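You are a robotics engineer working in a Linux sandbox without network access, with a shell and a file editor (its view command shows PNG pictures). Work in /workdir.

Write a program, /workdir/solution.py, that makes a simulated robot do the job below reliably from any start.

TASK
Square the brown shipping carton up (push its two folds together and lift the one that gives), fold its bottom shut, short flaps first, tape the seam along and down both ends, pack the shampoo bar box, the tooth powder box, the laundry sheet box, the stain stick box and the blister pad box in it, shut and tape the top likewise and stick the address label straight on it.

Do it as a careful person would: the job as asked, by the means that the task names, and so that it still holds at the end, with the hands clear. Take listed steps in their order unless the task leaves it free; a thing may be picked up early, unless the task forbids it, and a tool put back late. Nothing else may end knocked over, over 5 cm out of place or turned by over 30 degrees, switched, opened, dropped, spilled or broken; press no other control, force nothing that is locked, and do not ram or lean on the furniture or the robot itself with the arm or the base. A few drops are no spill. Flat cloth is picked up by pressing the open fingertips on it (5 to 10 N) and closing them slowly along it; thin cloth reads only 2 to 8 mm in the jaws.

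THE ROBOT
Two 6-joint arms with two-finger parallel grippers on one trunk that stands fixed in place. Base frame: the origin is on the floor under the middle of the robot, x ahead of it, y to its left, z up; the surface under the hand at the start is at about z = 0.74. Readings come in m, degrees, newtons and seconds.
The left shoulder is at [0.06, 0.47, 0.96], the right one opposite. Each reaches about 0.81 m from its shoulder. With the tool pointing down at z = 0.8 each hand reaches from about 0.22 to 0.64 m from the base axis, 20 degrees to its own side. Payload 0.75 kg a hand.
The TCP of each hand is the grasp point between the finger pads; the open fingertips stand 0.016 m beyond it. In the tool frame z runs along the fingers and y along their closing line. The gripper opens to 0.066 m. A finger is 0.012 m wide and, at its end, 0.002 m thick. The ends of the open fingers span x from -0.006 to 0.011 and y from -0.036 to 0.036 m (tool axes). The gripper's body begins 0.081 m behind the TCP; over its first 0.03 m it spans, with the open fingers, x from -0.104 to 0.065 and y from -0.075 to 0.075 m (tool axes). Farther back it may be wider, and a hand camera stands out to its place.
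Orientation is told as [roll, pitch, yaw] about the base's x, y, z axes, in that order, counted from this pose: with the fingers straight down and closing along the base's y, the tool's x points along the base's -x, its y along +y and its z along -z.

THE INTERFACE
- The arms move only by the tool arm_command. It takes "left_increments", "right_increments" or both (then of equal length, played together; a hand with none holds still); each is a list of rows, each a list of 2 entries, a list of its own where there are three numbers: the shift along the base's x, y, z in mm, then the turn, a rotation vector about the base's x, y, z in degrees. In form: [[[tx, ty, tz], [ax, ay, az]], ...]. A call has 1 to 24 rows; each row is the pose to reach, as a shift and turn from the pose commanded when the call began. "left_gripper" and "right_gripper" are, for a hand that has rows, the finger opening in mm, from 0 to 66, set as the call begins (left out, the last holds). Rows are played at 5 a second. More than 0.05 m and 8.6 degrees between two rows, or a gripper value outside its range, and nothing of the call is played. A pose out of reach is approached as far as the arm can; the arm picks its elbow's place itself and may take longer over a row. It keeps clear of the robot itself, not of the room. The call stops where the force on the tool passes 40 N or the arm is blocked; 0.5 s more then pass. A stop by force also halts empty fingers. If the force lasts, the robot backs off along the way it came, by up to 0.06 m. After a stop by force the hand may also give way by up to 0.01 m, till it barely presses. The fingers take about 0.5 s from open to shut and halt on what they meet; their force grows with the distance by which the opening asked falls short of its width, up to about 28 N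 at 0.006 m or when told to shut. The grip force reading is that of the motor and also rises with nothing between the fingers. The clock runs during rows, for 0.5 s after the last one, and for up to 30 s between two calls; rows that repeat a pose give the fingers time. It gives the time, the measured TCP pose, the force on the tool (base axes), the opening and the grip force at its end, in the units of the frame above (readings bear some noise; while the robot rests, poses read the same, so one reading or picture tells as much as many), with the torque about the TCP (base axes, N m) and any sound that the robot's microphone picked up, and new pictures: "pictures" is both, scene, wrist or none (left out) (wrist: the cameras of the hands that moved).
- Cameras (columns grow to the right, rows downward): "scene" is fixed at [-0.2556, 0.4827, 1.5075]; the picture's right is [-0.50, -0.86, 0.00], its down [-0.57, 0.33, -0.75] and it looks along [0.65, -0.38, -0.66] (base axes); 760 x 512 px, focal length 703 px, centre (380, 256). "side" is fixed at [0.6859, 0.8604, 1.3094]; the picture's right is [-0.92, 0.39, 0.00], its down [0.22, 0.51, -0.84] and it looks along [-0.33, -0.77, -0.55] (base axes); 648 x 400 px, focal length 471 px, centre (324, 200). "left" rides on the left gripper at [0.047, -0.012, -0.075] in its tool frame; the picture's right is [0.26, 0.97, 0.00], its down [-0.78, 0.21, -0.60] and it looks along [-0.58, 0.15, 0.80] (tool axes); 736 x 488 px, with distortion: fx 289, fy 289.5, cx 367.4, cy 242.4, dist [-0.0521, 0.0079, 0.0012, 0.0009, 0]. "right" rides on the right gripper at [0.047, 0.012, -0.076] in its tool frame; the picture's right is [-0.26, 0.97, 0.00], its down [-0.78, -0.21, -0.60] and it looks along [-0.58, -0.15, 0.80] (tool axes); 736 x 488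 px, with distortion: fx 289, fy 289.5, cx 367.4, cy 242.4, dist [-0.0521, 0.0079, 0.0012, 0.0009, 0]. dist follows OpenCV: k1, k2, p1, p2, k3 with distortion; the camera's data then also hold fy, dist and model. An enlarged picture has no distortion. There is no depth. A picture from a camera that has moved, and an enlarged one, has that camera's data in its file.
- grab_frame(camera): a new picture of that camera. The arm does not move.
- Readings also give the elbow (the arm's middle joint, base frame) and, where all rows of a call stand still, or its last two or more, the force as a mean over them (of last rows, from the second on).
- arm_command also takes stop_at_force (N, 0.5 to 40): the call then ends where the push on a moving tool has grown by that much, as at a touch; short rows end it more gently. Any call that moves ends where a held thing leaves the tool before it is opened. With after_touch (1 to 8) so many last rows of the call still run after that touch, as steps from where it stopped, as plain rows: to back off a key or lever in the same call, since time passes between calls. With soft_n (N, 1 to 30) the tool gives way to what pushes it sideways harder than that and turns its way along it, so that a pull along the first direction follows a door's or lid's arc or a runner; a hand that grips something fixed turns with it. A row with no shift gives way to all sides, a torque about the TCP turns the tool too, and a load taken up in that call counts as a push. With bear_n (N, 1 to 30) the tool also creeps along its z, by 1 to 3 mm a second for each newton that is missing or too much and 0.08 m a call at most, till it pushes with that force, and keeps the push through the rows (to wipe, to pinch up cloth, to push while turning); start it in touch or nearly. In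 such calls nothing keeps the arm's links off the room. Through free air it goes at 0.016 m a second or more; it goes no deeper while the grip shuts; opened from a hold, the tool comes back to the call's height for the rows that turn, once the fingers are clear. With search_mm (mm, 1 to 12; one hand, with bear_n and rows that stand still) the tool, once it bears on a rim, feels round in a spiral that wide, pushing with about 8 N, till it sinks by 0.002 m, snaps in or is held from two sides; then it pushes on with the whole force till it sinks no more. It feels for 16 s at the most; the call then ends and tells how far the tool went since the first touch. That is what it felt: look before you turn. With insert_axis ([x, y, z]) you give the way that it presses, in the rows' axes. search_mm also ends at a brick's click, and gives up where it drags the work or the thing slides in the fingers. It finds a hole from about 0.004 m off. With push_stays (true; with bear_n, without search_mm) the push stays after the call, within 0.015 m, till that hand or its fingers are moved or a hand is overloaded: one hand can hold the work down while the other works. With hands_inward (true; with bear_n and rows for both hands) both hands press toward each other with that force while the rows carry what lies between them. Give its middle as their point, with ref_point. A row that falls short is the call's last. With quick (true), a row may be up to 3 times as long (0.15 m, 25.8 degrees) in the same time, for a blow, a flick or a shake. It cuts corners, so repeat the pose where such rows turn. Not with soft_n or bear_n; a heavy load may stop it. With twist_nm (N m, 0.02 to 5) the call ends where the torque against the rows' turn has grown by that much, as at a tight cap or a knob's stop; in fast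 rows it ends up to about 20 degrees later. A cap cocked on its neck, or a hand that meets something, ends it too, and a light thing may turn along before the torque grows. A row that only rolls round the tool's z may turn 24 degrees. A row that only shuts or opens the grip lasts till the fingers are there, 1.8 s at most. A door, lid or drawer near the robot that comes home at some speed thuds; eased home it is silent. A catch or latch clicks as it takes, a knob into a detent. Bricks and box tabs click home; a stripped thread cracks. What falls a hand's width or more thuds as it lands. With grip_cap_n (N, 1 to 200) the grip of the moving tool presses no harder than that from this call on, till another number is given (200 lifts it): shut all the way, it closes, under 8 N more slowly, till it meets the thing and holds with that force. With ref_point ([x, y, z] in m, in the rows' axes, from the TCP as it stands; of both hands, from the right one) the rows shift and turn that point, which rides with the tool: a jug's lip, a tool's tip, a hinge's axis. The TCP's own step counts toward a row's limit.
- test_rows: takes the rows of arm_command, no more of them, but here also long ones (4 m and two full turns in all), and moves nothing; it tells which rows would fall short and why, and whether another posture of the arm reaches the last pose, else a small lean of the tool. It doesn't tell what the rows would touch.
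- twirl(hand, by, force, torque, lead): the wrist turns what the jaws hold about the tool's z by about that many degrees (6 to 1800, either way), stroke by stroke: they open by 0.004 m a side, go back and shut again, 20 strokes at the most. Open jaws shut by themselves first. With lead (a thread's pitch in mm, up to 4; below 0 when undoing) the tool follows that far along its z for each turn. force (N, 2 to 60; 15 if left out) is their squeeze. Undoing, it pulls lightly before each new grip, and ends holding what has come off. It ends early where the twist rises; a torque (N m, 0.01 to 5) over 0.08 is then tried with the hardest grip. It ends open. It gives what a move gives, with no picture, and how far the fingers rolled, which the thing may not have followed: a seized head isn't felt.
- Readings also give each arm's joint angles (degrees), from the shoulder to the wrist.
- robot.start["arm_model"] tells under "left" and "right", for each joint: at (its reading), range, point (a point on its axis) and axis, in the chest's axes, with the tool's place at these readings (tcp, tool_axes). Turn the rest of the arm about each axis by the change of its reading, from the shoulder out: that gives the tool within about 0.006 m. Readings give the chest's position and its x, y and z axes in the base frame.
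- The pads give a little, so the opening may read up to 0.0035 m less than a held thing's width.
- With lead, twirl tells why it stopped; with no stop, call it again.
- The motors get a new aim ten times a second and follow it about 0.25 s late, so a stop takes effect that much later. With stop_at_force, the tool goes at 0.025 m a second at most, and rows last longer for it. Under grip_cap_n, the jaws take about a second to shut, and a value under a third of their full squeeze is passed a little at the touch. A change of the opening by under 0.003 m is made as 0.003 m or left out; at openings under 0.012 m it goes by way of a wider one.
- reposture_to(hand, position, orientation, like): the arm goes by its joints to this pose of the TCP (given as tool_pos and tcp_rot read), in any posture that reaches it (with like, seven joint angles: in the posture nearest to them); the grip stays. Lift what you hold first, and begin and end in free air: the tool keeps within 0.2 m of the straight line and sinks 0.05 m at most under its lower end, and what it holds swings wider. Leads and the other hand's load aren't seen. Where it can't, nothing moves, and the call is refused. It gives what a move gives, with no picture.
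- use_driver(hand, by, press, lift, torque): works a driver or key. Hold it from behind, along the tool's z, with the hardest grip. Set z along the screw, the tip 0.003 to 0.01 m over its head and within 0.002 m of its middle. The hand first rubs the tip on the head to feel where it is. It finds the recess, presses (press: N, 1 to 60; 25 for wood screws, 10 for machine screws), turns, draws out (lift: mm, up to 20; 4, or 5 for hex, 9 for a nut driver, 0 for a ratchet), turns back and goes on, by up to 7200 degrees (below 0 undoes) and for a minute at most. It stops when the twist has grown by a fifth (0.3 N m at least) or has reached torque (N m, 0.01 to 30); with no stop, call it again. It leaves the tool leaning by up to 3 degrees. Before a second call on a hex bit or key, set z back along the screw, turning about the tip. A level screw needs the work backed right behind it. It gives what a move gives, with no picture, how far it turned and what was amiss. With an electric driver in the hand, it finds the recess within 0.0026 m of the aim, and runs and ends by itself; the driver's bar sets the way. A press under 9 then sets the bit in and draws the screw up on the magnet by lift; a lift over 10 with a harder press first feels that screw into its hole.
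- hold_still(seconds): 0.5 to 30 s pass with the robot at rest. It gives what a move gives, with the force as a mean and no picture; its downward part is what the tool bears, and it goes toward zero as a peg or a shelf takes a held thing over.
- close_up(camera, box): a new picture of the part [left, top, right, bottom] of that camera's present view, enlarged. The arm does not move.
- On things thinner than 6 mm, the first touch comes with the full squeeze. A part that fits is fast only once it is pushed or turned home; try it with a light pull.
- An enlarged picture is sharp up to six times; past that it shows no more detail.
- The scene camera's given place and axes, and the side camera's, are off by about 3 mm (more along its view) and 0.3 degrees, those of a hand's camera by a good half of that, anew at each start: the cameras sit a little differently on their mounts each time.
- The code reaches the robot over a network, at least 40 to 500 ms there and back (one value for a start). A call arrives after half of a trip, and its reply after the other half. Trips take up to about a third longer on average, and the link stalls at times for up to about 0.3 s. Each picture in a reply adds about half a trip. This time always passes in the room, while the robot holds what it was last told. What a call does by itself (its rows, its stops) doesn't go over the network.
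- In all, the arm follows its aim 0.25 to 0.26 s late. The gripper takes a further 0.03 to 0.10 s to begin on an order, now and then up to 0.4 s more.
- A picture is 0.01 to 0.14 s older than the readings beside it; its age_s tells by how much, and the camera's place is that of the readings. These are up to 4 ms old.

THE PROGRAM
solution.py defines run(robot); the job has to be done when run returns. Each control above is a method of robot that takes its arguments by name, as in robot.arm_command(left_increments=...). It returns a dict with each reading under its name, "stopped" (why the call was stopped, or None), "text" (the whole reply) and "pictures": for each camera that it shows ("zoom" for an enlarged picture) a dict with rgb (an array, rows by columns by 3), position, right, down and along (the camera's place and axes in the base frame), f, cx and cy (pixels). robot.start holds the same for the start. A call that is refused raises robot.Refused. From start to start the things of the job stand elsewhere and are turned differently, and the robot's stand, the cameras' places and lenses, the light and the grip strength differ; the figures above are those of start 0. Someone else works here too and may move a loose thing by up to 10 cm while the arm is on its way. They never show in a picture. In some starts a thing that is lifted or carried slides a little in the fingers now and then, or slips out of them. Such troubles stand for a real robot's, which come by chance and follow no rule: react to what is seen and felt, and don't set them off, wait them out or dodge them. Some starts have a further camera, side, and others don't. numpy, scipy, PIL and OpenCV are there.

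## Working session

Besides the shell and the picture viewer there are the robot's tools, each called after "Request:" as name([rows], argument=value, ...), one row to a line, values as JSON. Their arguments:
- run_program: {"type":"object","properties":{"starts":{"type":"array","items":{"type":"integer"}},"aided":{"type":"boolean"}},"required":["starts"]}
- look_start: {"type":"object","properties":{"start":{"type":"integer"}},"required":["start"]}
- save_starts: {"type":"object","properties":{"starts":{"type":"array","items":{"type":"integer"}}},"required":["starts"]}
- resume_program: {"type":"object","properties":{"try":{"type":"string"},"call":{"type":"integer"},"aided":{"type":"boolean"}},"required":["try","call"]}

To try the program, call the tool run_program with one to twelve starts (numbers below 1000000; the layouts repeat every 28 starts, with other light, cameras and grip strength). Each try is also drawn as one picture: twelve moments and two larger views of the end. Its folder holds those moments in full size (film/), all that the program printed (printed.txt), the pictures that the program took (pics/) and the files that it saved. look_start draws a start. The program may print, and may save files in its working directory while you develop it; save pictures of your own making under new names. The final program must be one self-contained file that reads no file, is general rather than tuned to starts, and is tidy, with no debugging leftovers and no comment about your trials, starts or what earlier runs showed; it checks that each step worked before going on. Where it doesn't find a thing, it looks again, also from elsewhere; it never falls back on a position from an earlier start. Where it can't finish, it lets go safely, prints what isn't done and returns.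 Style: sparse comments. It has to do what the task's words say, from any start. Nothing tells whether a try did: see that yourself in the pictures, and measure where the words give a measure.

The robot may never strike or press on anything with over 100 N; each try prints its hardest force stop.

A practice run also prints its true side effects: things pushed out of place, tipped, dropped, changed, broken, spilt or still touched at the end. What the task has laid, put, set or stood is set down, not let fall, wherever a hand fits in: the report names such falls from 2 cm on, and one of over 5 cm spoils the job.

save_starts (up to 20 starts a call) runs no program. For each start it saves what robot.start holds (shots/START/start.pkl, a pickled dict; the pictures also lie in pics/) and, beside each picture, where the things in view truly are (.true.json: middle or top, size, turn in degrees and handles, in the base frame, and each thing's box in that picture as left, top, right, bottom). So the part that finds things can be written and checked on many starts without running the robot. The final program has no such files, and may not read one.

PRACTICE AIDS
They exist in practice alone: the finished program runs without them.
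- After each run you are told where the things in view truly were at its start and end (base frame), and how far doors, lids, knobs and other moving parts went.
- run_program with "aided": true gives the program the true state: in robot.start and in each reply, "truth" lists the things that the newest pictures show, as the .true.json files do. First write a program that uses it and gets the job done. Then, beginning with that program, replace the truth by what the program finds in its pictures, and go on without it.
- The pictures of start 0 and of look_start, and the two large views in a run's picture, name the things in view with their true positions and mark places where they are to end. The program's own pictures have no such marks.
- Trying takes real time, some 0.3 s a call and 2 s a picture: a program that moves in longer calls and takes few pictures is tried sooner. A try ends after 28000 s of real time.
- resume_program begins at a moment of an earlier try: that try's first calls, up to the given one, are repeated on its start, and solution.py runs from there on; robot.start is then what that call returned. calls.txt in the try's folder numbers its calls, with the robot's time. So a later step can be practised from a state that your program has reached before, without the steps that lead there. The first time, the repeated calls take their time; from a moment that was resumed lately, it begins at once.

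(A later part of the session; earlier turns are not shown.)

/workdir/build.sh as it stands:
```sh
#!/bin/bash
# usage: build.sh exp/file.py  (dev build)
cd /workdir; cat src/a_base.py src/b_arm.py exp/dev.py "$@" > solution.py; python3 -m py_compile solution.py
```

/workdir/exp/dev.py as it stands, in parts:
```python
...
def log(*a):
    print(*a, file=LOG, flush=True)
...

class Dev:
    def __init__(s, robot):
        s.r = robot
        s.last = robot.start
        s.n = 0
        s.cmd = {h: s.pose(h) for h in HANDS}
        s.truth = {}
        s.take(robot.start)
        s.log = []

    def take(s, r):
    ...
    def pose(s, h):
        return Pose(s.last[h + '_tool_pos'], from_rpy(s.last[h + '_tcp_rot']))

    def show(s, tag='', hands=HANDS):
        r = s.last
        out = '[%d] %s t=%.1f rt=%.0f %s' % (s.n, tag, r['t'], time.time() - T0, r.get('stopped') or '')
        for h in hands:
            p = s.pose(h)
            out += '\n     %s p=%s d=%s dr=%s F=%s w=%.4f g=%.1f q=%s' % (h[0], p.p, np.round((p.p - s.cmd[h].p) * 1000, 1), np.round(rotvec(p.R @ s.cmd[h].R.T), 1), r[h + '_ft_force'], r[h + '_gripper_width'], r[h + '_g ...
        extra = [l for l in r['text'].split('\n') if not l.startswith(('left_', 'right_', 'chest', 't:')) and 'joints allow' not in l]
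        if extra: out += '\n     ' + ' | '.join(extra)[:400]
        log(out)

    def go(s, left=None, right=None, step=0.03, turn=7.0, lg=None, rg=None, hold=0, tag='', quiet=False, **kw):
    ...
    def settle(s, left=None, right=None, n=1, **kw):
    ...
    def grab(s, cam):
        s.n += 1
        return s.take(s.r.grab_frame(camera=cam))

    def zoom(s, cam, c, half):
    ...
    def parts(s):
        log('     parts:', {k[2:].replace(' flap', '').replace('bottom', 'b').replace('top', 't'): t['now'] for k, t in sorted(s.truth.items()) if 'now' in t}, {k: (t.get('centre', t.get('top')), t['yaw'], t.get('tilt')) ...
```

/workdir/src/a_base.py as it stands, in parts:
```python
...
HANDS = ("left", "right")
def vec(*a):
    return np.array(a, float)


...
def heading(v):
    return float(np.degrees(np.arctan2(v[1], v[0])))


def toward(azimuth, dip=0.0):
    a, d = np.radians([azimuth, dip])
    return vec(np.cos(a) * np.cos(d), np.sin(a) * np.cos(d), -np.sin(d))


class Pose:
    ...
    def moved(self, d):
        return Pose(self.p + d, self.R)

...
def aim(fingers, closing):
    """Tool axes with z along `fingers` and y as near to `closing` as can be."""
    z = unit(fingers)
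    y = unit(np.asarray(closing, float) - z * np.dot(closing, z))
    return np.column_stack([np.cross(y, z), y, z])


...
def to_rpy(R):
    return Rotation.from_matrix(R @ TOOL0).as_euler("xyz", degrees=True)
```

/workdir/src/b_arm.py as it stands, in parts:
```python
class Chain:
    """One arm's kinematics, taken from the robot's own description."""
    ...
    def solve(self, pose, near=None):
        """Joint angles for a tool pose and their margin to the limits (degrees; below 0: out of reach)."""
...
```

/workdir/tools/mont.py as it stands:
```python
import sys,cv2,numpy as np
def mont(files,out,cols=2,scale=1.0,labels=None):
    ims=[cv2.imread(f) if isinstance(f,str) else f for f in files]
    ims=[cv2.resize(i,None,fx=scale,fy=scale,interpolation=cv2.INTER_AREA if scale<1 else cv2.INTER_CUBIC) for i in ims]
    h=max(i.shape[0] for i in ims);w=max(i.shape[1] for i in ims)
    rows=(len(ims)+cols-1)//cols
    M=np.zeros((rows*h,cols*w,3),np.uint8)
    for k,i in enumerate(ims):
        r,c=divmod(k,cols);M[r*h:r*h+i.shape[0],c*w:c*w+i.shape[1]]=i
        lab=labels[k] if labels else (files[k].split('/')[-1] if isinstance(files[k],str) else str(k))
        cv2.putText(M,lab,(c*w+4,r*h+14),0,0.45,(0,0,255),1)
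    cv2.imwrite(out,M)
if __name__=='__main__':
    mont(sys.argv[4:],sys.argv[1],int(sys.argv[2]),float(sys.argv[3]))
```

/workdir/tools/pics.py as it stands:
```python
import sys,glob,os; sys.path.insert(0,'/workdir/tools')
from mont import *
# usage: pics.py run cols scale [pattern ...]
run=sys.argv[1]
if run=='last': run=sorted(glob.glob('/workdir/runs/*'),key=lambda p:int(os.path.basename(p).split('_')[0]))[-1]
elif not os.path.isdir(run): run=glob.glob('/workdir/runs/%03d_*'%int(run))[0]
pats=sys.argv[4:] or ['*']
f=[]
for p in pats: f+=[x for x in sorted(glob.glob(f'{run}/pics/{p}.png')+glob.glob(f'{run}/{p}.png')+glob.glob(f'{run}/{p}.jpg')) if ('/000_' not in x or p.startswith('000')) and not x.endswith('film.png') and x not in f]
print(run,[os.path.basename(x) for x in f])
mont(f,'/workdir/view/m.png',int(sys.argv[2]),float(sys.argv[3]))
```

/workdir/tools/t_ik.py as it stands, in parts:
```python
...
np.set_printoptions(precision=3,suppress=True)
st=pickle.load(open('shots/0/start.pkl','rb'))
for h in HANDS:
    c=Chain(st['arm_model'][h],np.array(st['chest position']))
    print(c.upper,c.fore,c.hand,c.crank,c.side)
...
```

Request:
run_program(starts=[23,12], aided=true)

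```text
start 23: the program ran to its end; ended at 12 s after 10 calls; force stops 1, the hardest at 40 N; side effects: wj carton is still touched; picture: runs/008_start23/film.png
truly, at the start (base frame, m): brown shipping carton middle [0.492, 0.143, 0.742], turned -91.0 degrees; shampoo bar box middle [0.3, 0.195, 0.757], turned -110.0 degrees; brown shipping carton inside top [0.448, 0.144, 0.828], turned -91.0 degrees; tooth powder box middle [0.34, 0.46, 0.758], turned -67.0 degrees; laundry sheet box middle [0.441, 0.515, 0.755], turned 105.0 degrees; stain stick box middle [0.641, 0.31, 0.756], turned 14.0 degrees; blister pad box middle [0.385, 0.315, 0.753], turned 166.0 degrees; address label middle [0.431, -0.468, 0.815], turned -82.0 degrees; label feeder middle [0.457, -0.464, 0.777], turned -82.0 degrees; brown shipping carton left bottom flap middle [0.403, 0.18, 0.749], turned to 0.0 degrees (shut 90.0, open 0.0); brown shipping carton left wall middle [0.493, 0.178, 0.749], turned to 2.0 degrees (shut 90.0, open 0.0); red tape gun middle [0.44, -0.284, 0.769], turned -3.0 degrees; brown shipping carton front bottom flap middle [0.398, 0.145, 0.742], turned to 0.0 degrees (shut 90.0, open 0.0); brown shipping carton left top flap middle [0.583, 0.176, 0.749], turned to 0.0 degrees (shut 90.0, open 0.0); brown shipping carton front top flap middle [0.586, 0.141, 0.742], turned to 0.0 degrees (shut 90.0, open 0.0)
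truly, at the end (base frame, m): brown shipping carton middle [0.5, 0.193, 0.742], turned -91.0 degrees; shampoo bar box middle [0.3, 0.195, 0.757], turned -110.0 degrees; brown shipping carton inside top [0.455, 0.193, 0.829], turned -91.0 degrees; tooth powder box middle [0.34, 0.46, 0.758], turned -67.0 degrees; laundry sheet box middle [0.441, 0.515, 0.755], turned 105.0 degrees; stain stick box middle [0.644, 0.33, 0.756], turned -4.0 degrees; blister pad box middle [0.386, 0.342, 0.753], turned 179.0 degrees; address label middle [0.431, -0.468, 0.815], turned -82.0 degrees; brown shipping carton left wall middle [0.5, 0.228, 0.749], turned to 2.0 degrees (shut 90.0, open 0.0); brown shipping carton right wall middle [0.498, -0.012, 0.745], turned to 2.0 degrees (shut 90.0, open 0.0); brown shipping carton right bottom flap middle [0.408, -0.011, 0.745], turned to -0.0 degrees (shut 90.0, open 0.0); brown shipping carton back wall middle [0.498, 0.023, 0.752], turned to 178.0 degrees (shut 90.0, open 0.0); brown shipping carton left top flap middle [0.59, 0.227, 0.749], turned to 0.0 degrees (shut 90.0, open 0.0); brown shipping carton left bottom flap middle [0.41, 0.229, 0.749], turned to 0.0 degrees (shut 90.0, open 0.0); brown shipping carton back bottom flap middle [0.404, 0.024, 0.752], turned to 0.0 degrees (shut 90.0, open 0.0); brown shipping carton front top flap middle [0.594, 0.192, 0.742], turned to 0.0 degrees (shut 90.0, open 0.0)
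truly, parts that move: brown shipping carton left bottom flap turns from 90 (shut) to 0 (open) degrees: 0 at the start, 0 to 0 on the way, 0 at the end; brown shipping carton left wall turns from 90 (shut) to 0 (open) degrees: 2 at the start, 2 to 2 on the way, 2 at the end; brown shipping carton front bottom flap turns from 90 (shut) to 0 (open) degrees: 0 at the start, 0 to 0 on the way, 0 at the end; brown shipping carton left top flap turns from 90 (shut) to 0 (open) degrees: 0 at the start, 0 to 0 on the way, 0 at the end; brown shipping carton front top flap turns from 90 (shut) to 0 (open) degrees: 0 at the start, 0 to 0 on the way, 0 at the end; brown shipping carton back wall turns from 90 (shut) to 0 (open) degrees: 178 at the start, 178 to 178 on the way, 178 at the end; brown shipping carton right bottom flap turns from 90 (shut) to 0 (open) degrees: -0 at the start, -0 to -0 on the way, -0 at the end; brown shipping carton back top flap turns from 90 (shut) to 0 (open) degrees: 0 at the start, 0 to 0 on the way, 0 at the end

start 12: the program ran to its end; ended at 13 s after 12 calls; force stops 0; side effects: wj carton right is still touched; wj carton back is still touched; wj carton left is still touched; picture: runs/008_start12/film.png
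truly, at the start (base frame, m): brown shipping carton middle [0.463, 0.098, 0.742], turned -92.0 degrees; shampoo bar box middle [0.571, 0.346, 0.757], turned -37.0 degrees; brown shipping carton inside top [0.418, 0.1, 0.828], turned -92.0 degrees; tooth powder box middle [0.416, 0.4, 0.758], turned -170.0 degrees; laundry sheet box middle [0.71, 0.352, 0.755], turned 110.0 degrees; stain stick box middle [0.655, 0.18, 0.756], turned 49.0 degrees; blister pad box middle [0.606, 0.454, 0.753], turned -45.0 degrees; address label middle [0.613, -0.43, 0.815], turned -90.0 degrees; brown shipping carton back bottom flap middle [0.362, -0.068, 0.752], turned to 0.0 degrees (shut 90.0, open 0.0); brown shipping carton back wall middle [0.456, -0.072, 0.752], turned to 178.0 degrees (shut 90.0, open 0.0); brown shipping carton front bottom flap middle [0.369, 0.102, 0.742], turned to 0.0 degrees (shut 90.0, open 0.0); brown shipping carton left bottom flap middle [0.375, 0.137, 0.749], turned to 0.0 degrees (shut 90.0, open 0.0); brown shipping carton back top flap middle [0.55, -0.076, 0.752], turned to 0.0 degrees (shut 90.0, open 0.0); brown shipping carton left wall middle [0.464, 0.133, 0.749], turned to 2.0 degrees (shut 90.0, open 0.0); brown shipping carton front top flap middle [0.557, 0.094, 0.742], turned to 0.0 degrees (shut 90.0, open 0.0); brown shipping carton left top flap middle [0.554, 0.129, 0.749], turned to 0.0 degrees (shut 90.0, open 0.0)
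truly, at the end (base frame, m): brown shipping carton middle [0.473, 0.145, 0.743], turned -90.0 degrees; shampoo bar box middle [0.571, 0.346, 0.757], turned -37.0 degrees; brown shipping carton inside top [0.428, 0.144, 0.83], turned -90.0 degrees; tooth powder box middle [0.416, 0.4, 0.758], turned -170.0 degrees; laundry sheet box middle [0.71, 0.352, 0.755], turned 110.0 degrees; stain stick box middle [0.655, 0.18, 0.756], turned 49.0 degrees; blister pad box middle [0.606, 0.454, 0.753], turned -45.0 degrees; address label middle [0.613, -0.43, 0.815], turned -90.0 degrees; brown shipping carton left wall middle [0.473, 0.18, 0.75], turned to 2.0 degrees (shut 90.0, open 0.0); brown shipping carton right wall middle [0.474, -0.06, 0.744], turned to 2.0 degrees (shut 90.0, open 0.0); brown shipping carton left top flap middle [0.563, 0.181, 0.75], turned to 0.0 degrees (shut 90.0, open 0.0); brown shipping carton left bottom flap middle [0.383, 0.18, 0.75], turned to 0.0 degrees (shut 90.0, open 0.0); brown shipping carton back wall middle [0.474, -0.025, 0.751], turned to 178.0 degrees (shut 90.0, open 0.0); red tape gun middle [0.517, -0.291, 0.769], turned 10.0 degrees; brown shipping carton back top flap middle [0.567, -0.024, 0.751], turned to 0.0 degrees (shut 90.0, open 0.0); brown shipping carton front top flap middle [0.567, 0.146, 0.743], turned to 0.0 degrees (shut 90.0, open 0.0)
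truly, parts that move: brown shipping carton back bottom flap turns from 90 (shut) to 0 (open) degrees: 0 at the start, 0 to 0 on the way, 0 at the end; brown shipping carton back wall turns from 90 (shut) to 0 (open) degrees: 178 at the start, 178 to 178 on the way, 178 at the end; brown shipping carton front bottom flap turns from 90 (shut) to 0 (open) degrees: 0 at the start, 0 to 0 on the way, 0 at the end; brown shipping carton left bottom flap turns from 90 (shut) to 0 (open) degrees: 0 at the start, 0 to 0 on the way, 0 at the end; brown shipping carton back top flap turns from 90 (shut) to 0 (open) degrees: 0 at the start, 0 to 0 on the way, 0 at the end; brown shipping carton left wall turns from 90 (shut) to 0 (open) degrees: 2 at the start, 2 to 2 on the way, 2 at the end; brown shipping carton front top flap turns from 90 (shut) to 0 (open) degrees: 0 at the start, 0 to 0 on the way, 0 at the end; brown shipping carton left top flap turns from 90 (shut) to 0 (open) degrees: 0 at the start, 0 to 0 on the way, 0 at the end
```

```bash
cd /workdir; for r in $(ls -d runs/* | sort -V | tail -2); do echo $r; cut -c1-200 $r/log.txt | sed -e "s/'[a-z]* [bt]': -*0.[01],* *//g" -e 's/ w=.*//' ; done;  python3 tools/pics.py last 3 0.7 '*zoom' 
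```

```text
runs/008_start12
09:20:42
[4] low t=5.3 rt=15 
     l p=[0.4688 0.2697 0.753 ] d=[-2.   1.4  4.2] dr=[-0.1 -0.2  0.2] F=[-4.8, 2.9, 10.5]
     r p=[ 0.4515 -0.2094  0.759 ] d=[-4.1 -2.3  5.5] dr=[ 0.8  0.2 -0.2] F=[-6.4, -4.6, 2.6]
[5] shift t=6.9 rt=23 
     r p=[ 0.4539 -0.1612  0.7585] d=[-4.1 -1.9  4.5] dr=[ 0.3  0.3 -0.3] F=[-4.2, -3.3, 3.7]
[6] in t=7.9 rt=29 
     l p=[0.4689 0.2698 0.7529] d=[-1.8  4.5  4.1] dr=[-0.1 -0.2  0.2] F=[-7.5, 5.8, 12.4]
     r p=[ 0.4539 -0.1557  0.7579] d=[-4.4 -4.4  3.9] dr=[ 0.4  0.5 -0.6] F=[-6.7, -5.6, 2.9]
     parts: {'back wall': 178.0, 'left wall': 2.0} {'C': ([0.467, 0.136, 0.742], -93.0, 0), 'red tape gun': 
[7] in t=8.9 rt=35 
     l p=[0.469  0.2698 0.7529] d=[-1.6  7.5  4.1] dr=[-0.1 -0.1  0.4] F=[-9.8, 6.1, 12.0]
     r p=[ 0.4544 -0.1473  0.758 ] d=[-4.2 -4.   4. ] dr=[ 0.4  0.3 -0.7] F=[-6.4, -5.3, 2.5]
     parts: {'back wall': 178.0, 'left wall': 2.0} {'C': ([0.467, 0.144, 0.742], -93.0, 0), 'red tape gun': 
[8] in t=9.9 rt=43 
     l p=[0.4691 0.27   0.7528] d=[-1.4 10.7  4. ] dr=[-0.  -0.   0.8] F=[-12.2, 9.8, 14.4]
     r p=[ 0.4585 -0.1462  0.7577] d=[ -0.4 -10.9   3.7] dr=[ 0.2  0.2 -1. ] F=[-9.3, -10.1, 5.3]
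     parts: {'back wall': 178.0, 'left wall': 2.0} {'C': ([0.468, 0.145, 0.743], -92.0, 1), 'red tape gun': 
[9] in t=11.0 rt=49 
     l p=[0.4692 0.27   0.7527] d=[-1.2 13.7  3.9] dr=[0.1 0.1 1. ] F=[-14.7, 11.4, 16.4]
     r p=[ 0.465  -0.1458  0.7577] d=[  5.9 -18.5   3.7] dr=[ 0.   0.  -1.4] F=[-9.3, -12.8, 6.7]
     parts: {'back wall': 178.0, 'left wall': 2.0} {'C': ([0.469, 0.145, 0.743], -91.0, 1), 'red tape gun': 
[10] in t=12.0 rt=55 
     l p=[0.4692 0.27   0.7525] d=[-1.1 16.7  3.7] dr=[0.1 0.2 1.2] F=[-17.6, 12.6, 19.6]
     r p=[ 0.4708 -0.1452  0.7578] d=[ 11.4 -25.9   3.8] dr=[-0.2 -0.1 -1.9] F=[-6.9, -14.6, 10.2]
     parts: {'back wall': 178.0, 'left wall': 2.0} {'C': ([0.471, 0.145, 0.743], -91.0, 1), 'red tape gun': 
[11] in t=13.1 rt=60 
     l p=[0.4693 0.2702 0.7524] d=[-0.9 19.9  3.6] dr=[0.3 0.3 1.4] F=[-17.7, 15.0, 19.0]
     r p=[ 0.4767 -0.1447  0.7576] d=[ 17.  -33.4   3.6] dr=[-0.2 -0.3 -2.7] F=[-10.3, -19.6, 10.6]
     parts: {'back wall': 178.0, 'left wall': 2.0} {'C': ([0.473, 0.145, 0.743], -90.0, 1), 'red tape gun': 
09:21:45
runs/008_start23
09:20:44
[4] low t=6.7 rt=19 
     l p=[0.4934 0.3139 0.755 ] d=[-7.3  0.8  3.1] dr=[0.1 1.  0.2] F=[-16.1, 4.6, 14.8]
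     r p=[ 0.4862 -0.1618  0.7598] d=[-4.2 -4.6 -0.9] dr=[-0.9  0.4 -0.1] F=[-7.0, -3.9, 2.7]
[5] shift t=8.2 rt=27 
     r p=[ 0.4916 -0.1162  0.762 ] d=[-0.1 -4.1  1.6] dr=[-1.  -0.1 -0.5] F=[-1.1, -1.4, 3.3]
[6] in t=9.2 rt=34 
     l p=[0.4935 0.3139 0.7549] d=[-7.2  3.8  3. ] dr=[0.  1.1 0.1] F=[-17.6, 5.2, 15.4]
     r p=[ 0.4928 -0.1138  0.7612] d=[ 1.  -9.7  0.8] dr=[-1.   0.2 -1.1] F=[-10.3, -8.0, 5.3]
     parts: {'back wall': 178.0, 'left wall': 2.0, } {'C': ([0.492, 0.186, 0.742], -91.0, 0),
[7] in t=10.2 rt=42 
     l p=[0.4967 0.3143 0.7549] d=[-3.9  7.2  3. ] dr=[0.  0.7 0.6] F=[-10.1, 5.2, 10.1]
     r p=[ 0.4946 -0.1113  0.7612] d=[  2.7 -15.2   0.8] dr=[-1.2  0.7 -1.3] F=[-16.2, -15.7, 13.4]
     parts: {'back wall': 178.0, 'left wall': 2.0, } {'C': ([0.494, 0.189, 0.742], -91.0, 0),
[8] in t=11.2 rt=49 
     l p=[0.498  0.3148 0.7548] d=[-2.6 10.7  2.9] dr=[0.  0.4 1. ] F=[-8.8, 6.2, 12.6]
     r p=[ 0.4972 -0.1102  0.7611] d=[  5.1 -22.1   0.7] dr=[-1.6  1.1 -1.9] F=[-18.6, -19.8, 16.4]
     parts: {'back wall': 178.0, 'left wall': 2.0, } {'C': ([0.496, 0.189, 0.742], -91.0, 0),
[9] in t=12.2 rt=55 stopped in row 2 (right hand): the force on the tool passed its limit at 40 N (the readings are from after the stop); the commanded pose is now the measured one
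     l p=[0.5013 0.3194 0.7553] d=[ 0.8 18.3  3.4] dr=[ 0.1 -0.   1.7] F=[2.1, 0.1, 0.9]
     r p=[ 0.4996 -0.1072  0.7628] d=[  7.4 -27.1   2.4] dr=[-1.7  1.1 -1.9] F=[3.5, 2.7, 0.5]
     stops so far: 1, the hardest at 40 N | stopped in row 2 (right hand): the force on the tool passed its limit at 40 N (the readings are from after the stop); the commanded pose is now the measured
     parts: {'back wall': 178.0, 'left wall': 2.0, } {'C': ([0.5, 0.194, 0.742], -91.0, 0), 
09:21:40
/workdir/runs/008_start12 ['013_zoom.png']
```

```bash
cd /workdir; cat > exp/e3.py <<'E'
def at(tip,R,y=0): return Pose(tip-R@vec(0,y,0.016),R)
def run(robot):
    d=Dev(robot); d.cams=robot.start['pictures']; log(time.strftime('%H:%M:%S'))
    C=d.truth['C']; c0=vec(*C['centre'][:2],0.74); e=toward(C['yaw']); a=np.cross(Z,e)
    fl=c0-0.12*e; h=c0+0.12*e; fr=h+0.168*e
    def tool(sign,dip):
        z=sign*e*np.cos(np.radians(dip))-Z*np.sin(np.radians(dip))
        return aim(z,np.cross(z,-a))
    if c0[1]<0.12:
        RL=tool(1,88); RR=tool(-1,80)
        d.go(left=at(fl-0.075*e+0.1*Z,RL),right=at(fr+0.015*e+0.1*Z,RR),tag='over',lg=0,rg=0,quiet=True)
        L=at(fl-0.075*e+0.02*Z,RL); R=at(fr+0.015*e+0.02*Z,RR)
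        d.go(left=L,right=R,tag='near',step=0.02,quiet=True)
        d.settle(left=L.moved(-0.012*Z),right=R.moved(-0.012*Z),tag='low',quiet=True)
        d.settle(left=L.moved(-0.026*Z),right=R.moved(-0.016*Z),tag='low')
        d.settle(right=at(fr-0.045*e+0.003*Z,tool(-1,70)),tag='shift',step=0.01)
        R=at(fr-0.065*e+0.003*Z,tool(-1,52))
        d.settle(right=R,tag='shift',step=0.01)
        for k in range(8):
            err=R.p-d.pose('right').p; err-=e*(err@e)
            d.go(left=d.cmd['left'].moved(0.003*e),right=d.cmd['right'].moved(-0.008*e+err-0.003*a*(k>1)),tag='in',step=0.005,pictures='scene')
            d.parts()
            if d.last['stopped'] or d.truth['C left wall']['now']>10: break
        d.zoom('scene',c0+0.05*Z,0.2)
    else:
        z=toward(heading(a)+35,38); R=aim(z,Z)
        if R[:,0]@Y<0: R=aim(z,-Z)
        y=0.033*(-np.sign(R[2,1]))
        p=c0+0.095*e-0.137*a
        log(to_rpy(R),y)
        d.go(right=at(p-0.015*a+0.1*Z,R,y),tag='over')
        d.go(right=at(p-0.015*a+0.02*Z,R,y),tag='near',step=0.02)
        d.settle(right=at(p-0.015*a+0.008*Z,R,y),tag='near')
        d.settle(right=at(p-0.015*a-0.004*Z,R,y),tag='touch')
        z0=d.pose('right').p[2]
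        P=at(p-0.015*a,R,y); P.p[2]=z0+0.005
        d.settle(right=P,n=3,tag='hover')
        d.grab('right')
        for k in range(8):
            P=P.moved(0.01*a)
            d.settle(right=P,tag='in',step=0.005,pictures='both' if k%2 else 'scene'); d.parts()
        d.zoom('scene',c0+0.05*Z,0.2)
E
./build.sh exp/e3.py
```

```text
(no output)
```

Request:
run_program(starts=[12,11], aided=true)

```text
start 12: the program ran to its end; ended at 16 s after 14 calls; force stops 1, the hardest at 40 N; side effects: wj carton back is still touched; picture: runs/009_start12/film.png
truly, at the start (base frame, m): brown shipping carton middle [0.463, 0.098, 0.742], turned -92.0 degrees; shampoo bar box middle [0.571, 0.346, 0.757], turned -37.0 degrees; brown shipping carton inside top [0.418, 0.1, 0.828], turned -92.0 degrees; tooth powder box middle [0.416, 0.4, 0.758], turned -170.0 degrees; laundry sheet box middle [0.71, 0.352, 0.755], turned 110.0 degrees; stain stick box middle [0.655, 0.18, 0.756], turned 49.0 degrees; blister pad box middle [0.606, 0.454, 0.753], turned -45.0 degrees; address label middle [0.613, -0.43, 0.815], turned -90.0 degrees; brown shipping carton back bottom flap middle [0.362, -0.068, 0.752], turned to 0.0 degrees (shut 90.0, open 0.0); brown shipping carton back wall middle [0.456, -0.072, 0.752], turned to 178.0 degrees (shut 90.0, open 0.0); brown shipping carton front bottom flap middle [0.369, 0.102, 0.742], turned to 0.0 degrees (shut 90.0, open 0.0); brown shipping carton left bottom flap middle [0.375, 0.137, 0.749], turned to 0.0 degrees (shut 90.0, open 0.0); brown shipping carton back top flap middle [0.55, -0.076, 0.752], turned to 0.0 degrees (shut 90.0, open 0.0); brown shipping carton left wall middle [0.464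, 0.133, 0.749], turned to 2.0 degrees (shut 90.0, open 0.0); brown shipping carton front top flap middle [0.557, 0.094, 0.742], turned to 0.0 degrees (shut 90.0, open 0.0); brown shipping carton left top flap middle [0.554, 0.129, 0.749], turned to 0.0 degrees (shut 90.0, open 0.0)
truly, at the end (base frame, m): brown shipping carton middle [0.465, 0.158, 0.746], turned -90.0 degrees; shampoo bar box middle [0.571, 0.346, 0.757], turned -37.0 degrees; brown shipping carton inside top [0.42, 0.155, 0.833], turned -90.0 degrees; tooth powder box middle [0.416, 0.4, 0.758], turned -170.0 degrees; laundry sheet box middle [0.71, 0.352, 0.755], turned 110.0 degrees; stain stick box middle [0.655, 0.18, 0.756], turned 49.0 degrees; blister pad box middle [0.606, 0.454, 0.753], turned -45.0 degrees; address label middle [0.613, -0.43, 0.815], turned -90.0 degrees; brown shipping carton back wall middle [0.466, -0.012, 0.75], turned to 178.0 degrees (shut 90.0, open 0.0); brown shipping carton left wall middle [0.465, 0.193, 0.754], turned to 2.0 degrees (shut 90.0, open 0.0); brown shipping carton back top flap middle [0.559, -0.012, 0.75], turned to 0.0 degrees (shut 90.0, open 0.0); brown shipping carton back bottom flap middle [0.372, -0.013, 0.75], turned to 0.0 degrees (shut 90.0, open 0.0); brown shipping carton left top flap middle [0.555, 0.193, 0.754], turned to 0.0 degrees (shut 90.0, open 0.0); brown shipping carton left bottom flap middle [0.375, 0.192, 0.754], turned to 0.0 degrees (shut 90.0, open 0.0); brown shipping carton front top flap middle [0.559, 0.158, 0.746], turned to 0.0 degrees (shut 90.0, open 0.0); brown shipping carton front bottom flap middle [0.371, 0.158, 0.746], turned to 0.0 degrees (shut 90.0, open 0.0)
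truly, parts that move: brown shipping carton back bottom flap turns from 90 (shut) to 0 (open) degrees: 0 at the start, 0 to 0 on the way, 0 at the end; brown shipping carton back wall turns from 90 (shut) to 0 (open) degrees: 178 at the start, 178 to 178 on the way, 178 at the end; brown shipping carton front bottom flap turns from 90 (shut) to 0 (open) degrees: 0 at the start, 0 to 0 on the way, 0 at the end; brown shipping carton left bottom flap turns from 90 (shut) to 0 (open) degrees: 0 at the start, 0 to 0 on the way, 0 at the end; brown shipping carton back top flap turns from 90 (shut) to 0 (open) degrees: 0 at the start, 0 to 0 on the way, 0 at the end; brown shipping carton left wall turns from 90 (shut) to 0 (open) degrees: 2 at the start, 2 to 2 on the way, 2 at the end; brown shipping carton front top flap turns from 90 (shut) to 0 (open) degrees: 0 at the start, 0 to 0 on the way, 0 at the end; brown shipping carton left top flap turns from 90 (shut) to 0 (open) degrees: 0 at the start, 0 to 0 on the way, 0 at the end

start 11: the program ran to its end; ended at 20 s after 17 calls; force stops 0; side effects: none; picture: runs/009_start11/film.png
truly, at the start (base frame, m): brown shipping carton middle [0.503, 0.155, 0.742], turned -90.0 degrees; shampoo bar box middle [0.362, 0.343, 0.757], turned 88.0 degrees; brown shipping carton inside top [0.458, 0.155, 0.828], turned -90.0 degrees; tooth powder box middle [0.376, 0.525, 0.758], turned -56.0 degrees; laundry sheet box middle [0.483, 0.38, 0.755], turned -88.0 degrees; stain stick box middle [0.604, 0.411, 0.756], turned 93.0 degrees; blister pad box middle [0.733, 0.414, 0.753], turned -45.0 degrees; address label middle [0.613, -0.38, 0.815], turned -90.0 degrees; brown shipping carton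 back bottom flap middle [0.409, -0.015, 0.752], turned to 0.0 degrees (shut 90.0, open 0.0); brown shipping carton right bottom flap middle [0.413, -0.05, 0.745], turned to -0.0 degrees (shut 90.0, open 0.0); brown shipping carton left bottom flap middle [0.413, 0.19, 0.749], turned to 0.0 degrees (shut 90.0, open 0.0); brown shipping carton back wall middle [0.503, -0.015, 0.752], turned to 178.0 degrees (shut 90.0, open 0.0); brown shipping carton front bottom flap middle [0.409, 0.155, 0.742], turned to 0.0 degrees (shut 90.0, open 0.0); brown shipping carton left wall middle [0.503, 0.19, 0.749], turned to 2.0 degrees (shut 90.0, open 0.0); brown shipping carton back top flap middle [0.597, -0.015, 0.752], turned to 0.0 degrees (shut 90.0, open 0.0); red tape gun middle [0.517, -0.241, 0.769], turned 10.0 degrees
truly, at the end (base frame, m): brown shipping carton middle [0.503, 0.155, 0.742], turned -90.0 degrees; shampoo bar box middle [0.362, 0.343, 0.757], turned 88.0 degrees; brown shipping carton inside top [0.458, 0.155, 0.828], turned -90.0 degrees; tooth powder box middle [0.376, 0.525, 0.758], turned -56.0 degrees; laundry sheet box middle [0.483, 0.38, 0.755], turned -88.0 degrees; stain stick box middle [0.604, 0.411, 0.756], turned 93.0 degrees; blister pad box middle [0.733, 0.414, 0.753], turned -45.0 degrees; address label middle [0.613, -0.38, 0.815], turned -90.0 degrees; brown shipping carton back bottom flap middle [0.409, -0.015, 0.752], turned to 0.0 degrees (shut 90.0, open 0.0); brown shipping carton front bottom flap middle [0.409, 0.155, 0.742], turned to 0.0 degrees (shut 90.0, open 0.0); brown shipping carton back wall middle [0.503, -0.015, 0.752], turned to 178.0 degrees (shut 90.0, open 0.0); brown shipping carton left bottom flap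 middle [0.413, 0.19, 0.749], turned to 0.0 degrees (shut 90.0, open 0.0); brown shipping carton right bottom flap middle [0.413, -0.05, 0.745], turned to -0.0 degrees (shut 90.0, open 0.0); brown shipping carton left wall middle [0.503, 0.19, 0.749], turned to 2.0 degrees (shut 90.0, open 0.0); brown shipping carton back top flap middle [0.597, -0.015, 0.752], turned to 0.0 degrees (shut 90.0, open 0.0); brown shipping carton front top flap middle [0.597, 0.155, 0.742], turned to 0.0 degrees (shut 90.0, open 0.0)
truly, parts that move: brown shipping carton back bottom flap turns from 90 (shut) to 0 (open) degrees: 0 at the start, 0 to 0 on the way, 0 at the end; brown shipping carton right bottom flap turns from 90 (shut) to 0 (open) degrees: -0 at the start, -0 to -0 on the way, -0 at the end; brown shipping carton left bottom flap turns from 90 (shut) to 0 (open) degrees: 0 at the start, 0 to 0 on the way, 0 at the end; brown shipping carton back wall turns from 90 (shut) to 0 (open) degrees: 178 at the start, 178 to 178 on the way, 178 at the end; brown shipping carton front bottom flap turns from 90 (shut) to 0 (open) degrees: 0 at the start, 0 to 0 on the way, 0 at the end; brown shipping carton left wall turns from 90 (shut) to 0 (open) degrees: 2 at the start, 2 to 2 on the way, 2 at the end; brown shipping carton back top flap turns from 90 (shut) to 0 (open) degrees: 0 at the start, 0 to 0 on the way, 0 at the end; brown shipping carton front top flap turns from 90 (shut) to 0 (open) degrees: 0 at the start, 0 to 0 on the way, 0 at the end
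```

```bash
cd /workdir; for r in $(ls -d runs/* | sort -V | tail -2); do echo $r; cut -c1-260 $r/log.txt | sed -e "s/'[a-z]* [bt]': -*0.[01],* *//g" -e 's/ w=.*//' -e "s/'red tape.*//" | grep -v '^\[' | tail -24 ; done;  python3 tools/pics.py runs/009_start11 3 0.7 '*zoom' '*right' 
```

```text
runs/009_start11
     right hand out of reach, approached as far as the arm can: row 1 (row 1: joint 6 at its end (1 is at the shoulder); short by 0.004 m and 3.0 degrees)
     r p=[0.3574 0.0644 0.8601] d=[ -3.1  -9.1 236.9] dr=[-15.2   4.6   4.1] F=[-3.7, -7.3, 2.5]
     right hand out of reach, approached as far as the arm can: row 1 (row 1: joint 6 at its end (1 is at the shoulder); short by 0.003 m and 3.0 degrees)
     r p=[0.3578 0.0648 0.8603] d=[ -2.6  -8.7 233.6] dr=[-17.9   5.8   4.8] F=[-1.1, -3.2, 2.5]
     right hand out of reach, approached as far as the arm can: row 1 (row 1: joint 6 at its end (1 is at the shoulder); short by 0.003 m and 3.0 degrees)
     r p=[0.3634 0.0656 0.8637] d=[ -6.5  -7.6 233.7] dr=[-20.1   6.9   5.4] F=[-2.3, -6.0, 1.3]
     right hand out of reach, approached as far as the arm can: row 3 (row 3: joint 6 at its end (1 is at the shoulder); short by 0.004 m and 2.0 degrees)
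     parts: {'back wall': 178.0, 'left wall': 2.0, } {'C': ([0.503, 0.155, 0.742], -90.0, 0), 
     r p=[0.3696 0.0666 0.8656] d=[-14.2  -5.4 235.7] dr=[-21.8   8.1   5.8] F=[-1.8, -4.1, 2.8]
     right hand out of reach, approached as far as the arm can: row 2 (row 2: joint 6 at its end (1 is at the shoulder); short by 0.005 m and 1.0 degrees)
     parts: {'back wall': 178.0, 'left wall': 2.0, } {'C': ([0.503, 0.155, 0.742], -90.0, 0), 
     r p=[0.3832 0.0662 0.8663] d=[-18.3  -3.6 238.4] dr=[-22.7   8.8   5.6] F=[-3.8, -7.5, 2.7]
     right hand out of reach, approached as far as the arm can: row 4 (row 4: joint 6 at its end (1 is at the shoulder); short by 0.005 m and 1.0 degrees)
     parts: {'back wall': 178.0, 'left wall': 2.0, } {'C': ([0.503, 0.155, 0.742], -90.0, 0), 
     r p=[0.3978 0.0656 0.8638] d=[-17.8  -2.4 238.6] dr=[-23.3   9.1   5.6] F=[-3.5, -7.2, 1.7]
     parts: {'back wall': 178.0, 'left wall': 2.0, } {'C': ([0.503, 0.155, 0.742], -90.0, 0), 
     r p=[0.4069 0.0639 0.8642] d=[-18.3  -2.9 239.2] dr=[-23.    9.5   5.6] F=[-3.6, -6.6, 3.6]
     parts: {'back wall': 178.0, 'left wall': 2.0, } {'C': ([0.503, 0.155, 0.742], -90.0, 0), 
     r p=[0.4154 0.0662 0.8631] d=[-20.2  -1.2 238.7] dr=[-22.7   9.    5.6] F=[-2.8, -7.9, 2.5]
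     parts: {'back wall': 178.0, 'left wall': 2.0, } {'C': ([0.503, 0.155, 0.742], -90.0, 0), 
     r p=[0.4277 0.0618 0.8622] d=[-19.8  -3.8 237.3] dr=[-22.5   8.8   5.7] F=[-4.2, -6.2, 3.2]
     parts: {'back wall': 178.0, 'left wall': 2.0, } {'C': ([0.503, 0.155, 0.742], -90.0, 0), 
     r p=[0.437  0.066  0.8639] d=[-20.1  -2.2 237.6] dr=[-22.4   8.9   5.7] F=[-3.2, -7.8, 2.5]
     parts: {'back wall': 178.0, 'left wall': 2.0, } {'C': ([0.503, 0.155, 0.742], -90.0, 0), 
runs/009_start12
     r p=[ 0.4571 -0.1546  0.7554] d=[-3.3 -5.8  2.7] dr=[ 0.   0.4 -0.4] F=[-5.3, -4.3, 3.3]
     r p=[ 0.4583 -0.1311  0.7596] d=[ 0.1 -2.2  6.7] dr=[ 0.5 -0.7 -0.2] F=[1.2, 0.8, 2.4]
     l p=[0.469  0.2942 0.7551] d=[-1.3  4.9  8.6] dr=[ 0.3 -0.5  0.3] F=[-10.9, 7.0, 21.7]
     r p=[ 0.4517 -0.1242  0.7535] d=[-3.5 -3.4  4.6] dr=[ 0.5 -0.  -0.2] F=[-4.2, -4.0, 3.8]
     parts: {'back wall': 178.0, 'left wall': 2.0} {'C': ([0.466, 0.162, 0.746], -92.0, 2), 
     l p=[0.469  0.2942 0.7551] d=[-1.2  7.9  8.6] dr=[ 0.3 -0.5  0.3] F=[-16.1, 9.5, 23.5]
     r p=[ 0.4561 -0.117   0.755 ] d=[-2.9 -4.1  4. ] dr=[ 0.4  0.1 -0.7] F=[-7.0, -4.6, 3.6]
     parts: {'back wall': 178.0, 'left wall': 2.0} {'C': ([0.465, 0.162, 0.745], -91.0, 2), 
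     l p=[0.4692 0.2943 0.7551] d=[-0.9 11.   8.6] dr=[ 0.5 -0.1  0.5] F=[-17.8, 11.4, 24.6]
     r p=[ 0.4506 -0.1087  0.7549] d=[-5.1 -3.9  3.3] dr=[ 0.4  0.2 -0.4] F=[-7.1, -4.2, 4.8]
     parts: {'back wall': 178.0, 'left wall': 2.0} {'C': ([0.466, 0.163, 0.745], -92.0, 2), 
     l p=[0.4694 0.2943 0.755 ] d=[-0.6 14.   8.5] dr=[0.6 0.2 0.5] F=[-18.9, 12.4, 23.9]
     r p=[ 0.4557 -0.1022  0.7561] d=[-2.4 -5.3  3.8] dr=[ 0.4  0.2 -0.7] F=[-7.5, -5.0, 3.6]
     parts: {'back wall': 178.0, 'left wall': 2.0} {'C': ([0.464, 0.164, 0.745], -91.0, 1), 
     l p=[0.4694 0.2947 0.755 ] d=[-0.5 17.4  8.5] dr=[0.6 0.3 1.2] F=[-21.7, 14.3, 26.9]
     r p=[ 0.4515 -0.0931  0.7562] d=[-4.2 -4.3  4.3] dr=[ 0.5  0.5 -0.5] F=[-5.9, -4.8, 3.2]
     parts: {'back wall': 178.0, 'left wall': 2.0} {'C': ([0.465, 0.166, 0.745], -91.0, 1), 
     l p=[0.4694 0.2947 0.755 ] d=[-0.3 20.4  8.5] dr=[0.7 0.4 1.6] F=[-19.9, 14.4, 25.5]
     r p=[ 0.4549 -0.0851  0.7552] d=[-2.9 -4.2  3.9] dr=[ 0.4  0.4 -0.5] F=[-6.7, -4.7, 3.8]
     parts: {'back wall': 178.0, 'left wall': 2.0} {'C': ([0.464, 0.167, 0.746], -90.0, 2), 
     l p=[0.47   0.2923 0.7558] d=[ 0.4 21.   9.3] dr=[0.7 0.4 1.5] F=[-0.2, 0.5, -0.6]
     r p=[ 0.4596 -0.0831  0.756 ] d=[  2.8 -10.3   4.3] dr=[ 0.8  0.3 -1.1] F=[6.2, 2.5, -0.5]
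     stops so far: 1, the hardest at 40 N | stopped in row 2 (left hand): the force on the tool passed its limit at 40 N (the readings are from after the stop); the commanded pose is now the measured one
     parts: {'back wall': 178.0, 'left wall': 2.0} {'C': ([0.465, 0.158, 0.746], -90.0, 2), 
runs/009_start11 ['018_zoom.png', '009_right.png', '011_right.png', '013_right.png', '015_right.png', '017_right.png']
```

```bash
cd /workdir; python3 - <<'E'
s=open('exp/dev.py').read()
s=s.replace("        s.log = []\n","        s.cams = robot.start.get('pictures') or {}\n        s.chain = {h: Chain(ARM_MODEL[h], vec(0, 0, 0.96)) for h in HANDS}\n")
import pickle
st=pickle.load(open('shots/0/start.pkl','rb'))
s=s.replace("class Dev:","ARM_MODEL = %r\n\n\nclass Dev:"%st['arm_model'])
s+='''
    def q(s, h):
        return np.delete(s.last[h + '_joint angles'], 2)

    def best(s, h, poses):
        c = [(s.chain[h].solve(p), p) for p in poses]
        (q, m), p = max(c, key=lambda c: min(c[0][1], 20) - 0.05 * np.abs(c[0][0] - s.q(h)).sum())
        log('best', np.round(q), round(m))
        return p

    def touch(s, hands, depth=0.012):
        """lower until contact; returns contact readings"""
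        s.go(**{h: s.cmd[h].moved(-depth * Z) for h in hands}, step=0.004, tag='touch')
        return {h: s.pose(h) for h in hands}
'''
s=s.replace("if extra: out += '\\n     ' + ' | '.join(extra)[:400]","if extra: out += '\\n     ' + ' | '.join(extra)[:200]").replace("and 'joints allow' not in l]","and 'joints allow' not in l and not l.startswith('stop')]")
open('exp/dev.py','w').write(s)
E
cat > exp/e3.py <<'E'
def at(tip,R,y=0): return Pose(tip-R@vec(0,y,0.016),R)
def run(robot):
    d=Dev(robot); log(time.strftime('%H:%M:%S'))
    C=d.truth['C']; c0=vec(*C['centre'][:2],0.74); e=toward(C['yaw']); a=np.cross(Z,e)
    fl=c0-0.12*e; h=c0+0.12*e; fr=h+0.168*e
    def tool(sign,dip):
        z=sign*e*np.cos(np.radians(dip))-Z*np.sin(np.radians(dip))
        return aim(z,np.cross(z,-a))
    if c0[1]<0.12:
        RL=tool(1,88); RR=tool(-1,80)
        d.go(left=at(fl-0.075*e+0.1*Z,RL),right=at(fr+0.02*e+0.1*Z,RR),tag='over',lg=0,rg=0,quiet=True)
        L=at(fl-0.075*e+0.02*Z,RL); R=at(fr+0.02*e+0.02*Z,RR)
        d.go(left=L,right=R,tag='near',step=0.02,quiet=True)
        d.settle(left=L.moved(-0.012*Z),right=R.moved(-0.012*Z),tag='low',quiet=True)
        t=d.touch(HANDS,0.016)
        dz=(t['right']@vec(0,0,0.016))[2]-0.74; log('dz',dz)
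        d.go(left=d.cmd['left'].moved(0.003*Z),right=d.cmd['right'].moved(0.012*Z),tag='up')
        d.settle(right=at(fr+0.01*e+(dz+0.003)*Z,RR),tag='up')
        d.settle(right=at(fr-0.055*e+(dz+0.003)*Z,RR),tag='shift',step=0.01)
        d.settle(right=at(fr-0.04*e+(dz+0.003)*Z,RR),tag='shift',step=0.01)
        R=at(fr-0.04*e+(dz+0.002)*Z,tool(-1,52))
        d.settle(right=R,tag='tilt',step=0.01,turn=4,n=2)
        R=R.moved(-0.025*e)
        d.settle(right=R,tag='in',step=0.01)
        for k in range(8):
            err=R.p-d.pose('right').p; err-=e*(err@e)
            d.go(left=d.cmd['left'].moved(0.002*e),right=d.cmd['right'].moved(-0.007*e+0.7*err),tag='in',step=0.005,pictures='scene')
            d.parts()
            if d.last['stopped'] or d.truth['C left wall']['now']>10: break
        d.zoom('scene',c0+0.05*Z,0.2)
    else:
        z=toward(heading(a)+35,38)
        p=c0+0.095*e-0.137*a
        R=d.best('right',[Pose(p,aim(z,Z)),Pose(p,aim(z,-Z))]).R
        y=0.033*(-np.sign(R[2,1]))
        log(to_rpy(R),y)
        d.go(right=at(p-0.02*a+0.1*Z,R,y),tag='over')
        d.go(right=at(p-0.02*a+0.02*Z,R,y),tag='near',step=0.02)
        d.settle(right=at(p-0.02*a+0.008*Z,R,y),tag='near')
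        z0=d.touch(['right'],0.018)['right'].p[2]
        P=at(p-0.02*a,R,y); P.p[2]=z0+0.0055
        d.go(right=d.cmd['right'].moved(0.014*Z),tag='up')
        d.settle(right=P,n=2,tag='hover')
        d.grab('right')
        for k in range(8):
            P=P.moved(0.011*a)
            d.settle(right=P,tag='in',step=0.005,pictures='both' if k%2 else 'scene'); d.parts()
        d.zoom('scene',c0+0.05*Z,0.2)
E
./build.sh exp/e3.py
cat > tools/lg.sh <<'E'
#!/bin/bash
# lg.sh nruns tail
cd /workdir; for r in $(ls -d runs/* | sort -V | tail -${1:-1}); do echo $r; tail -3 $r/printed.txt; cut -c1-300 $r/log.txt | sed -e "s/'[a-z]* [bt]': -*0.[01],* *//g" -e 's/ w=.*//' -e "s/'red tape.*//" -e 's/  */ /g' | tail -${2:-30} ; done
E
chmod +x tools/lg.sh
```

```text
(no output)
```

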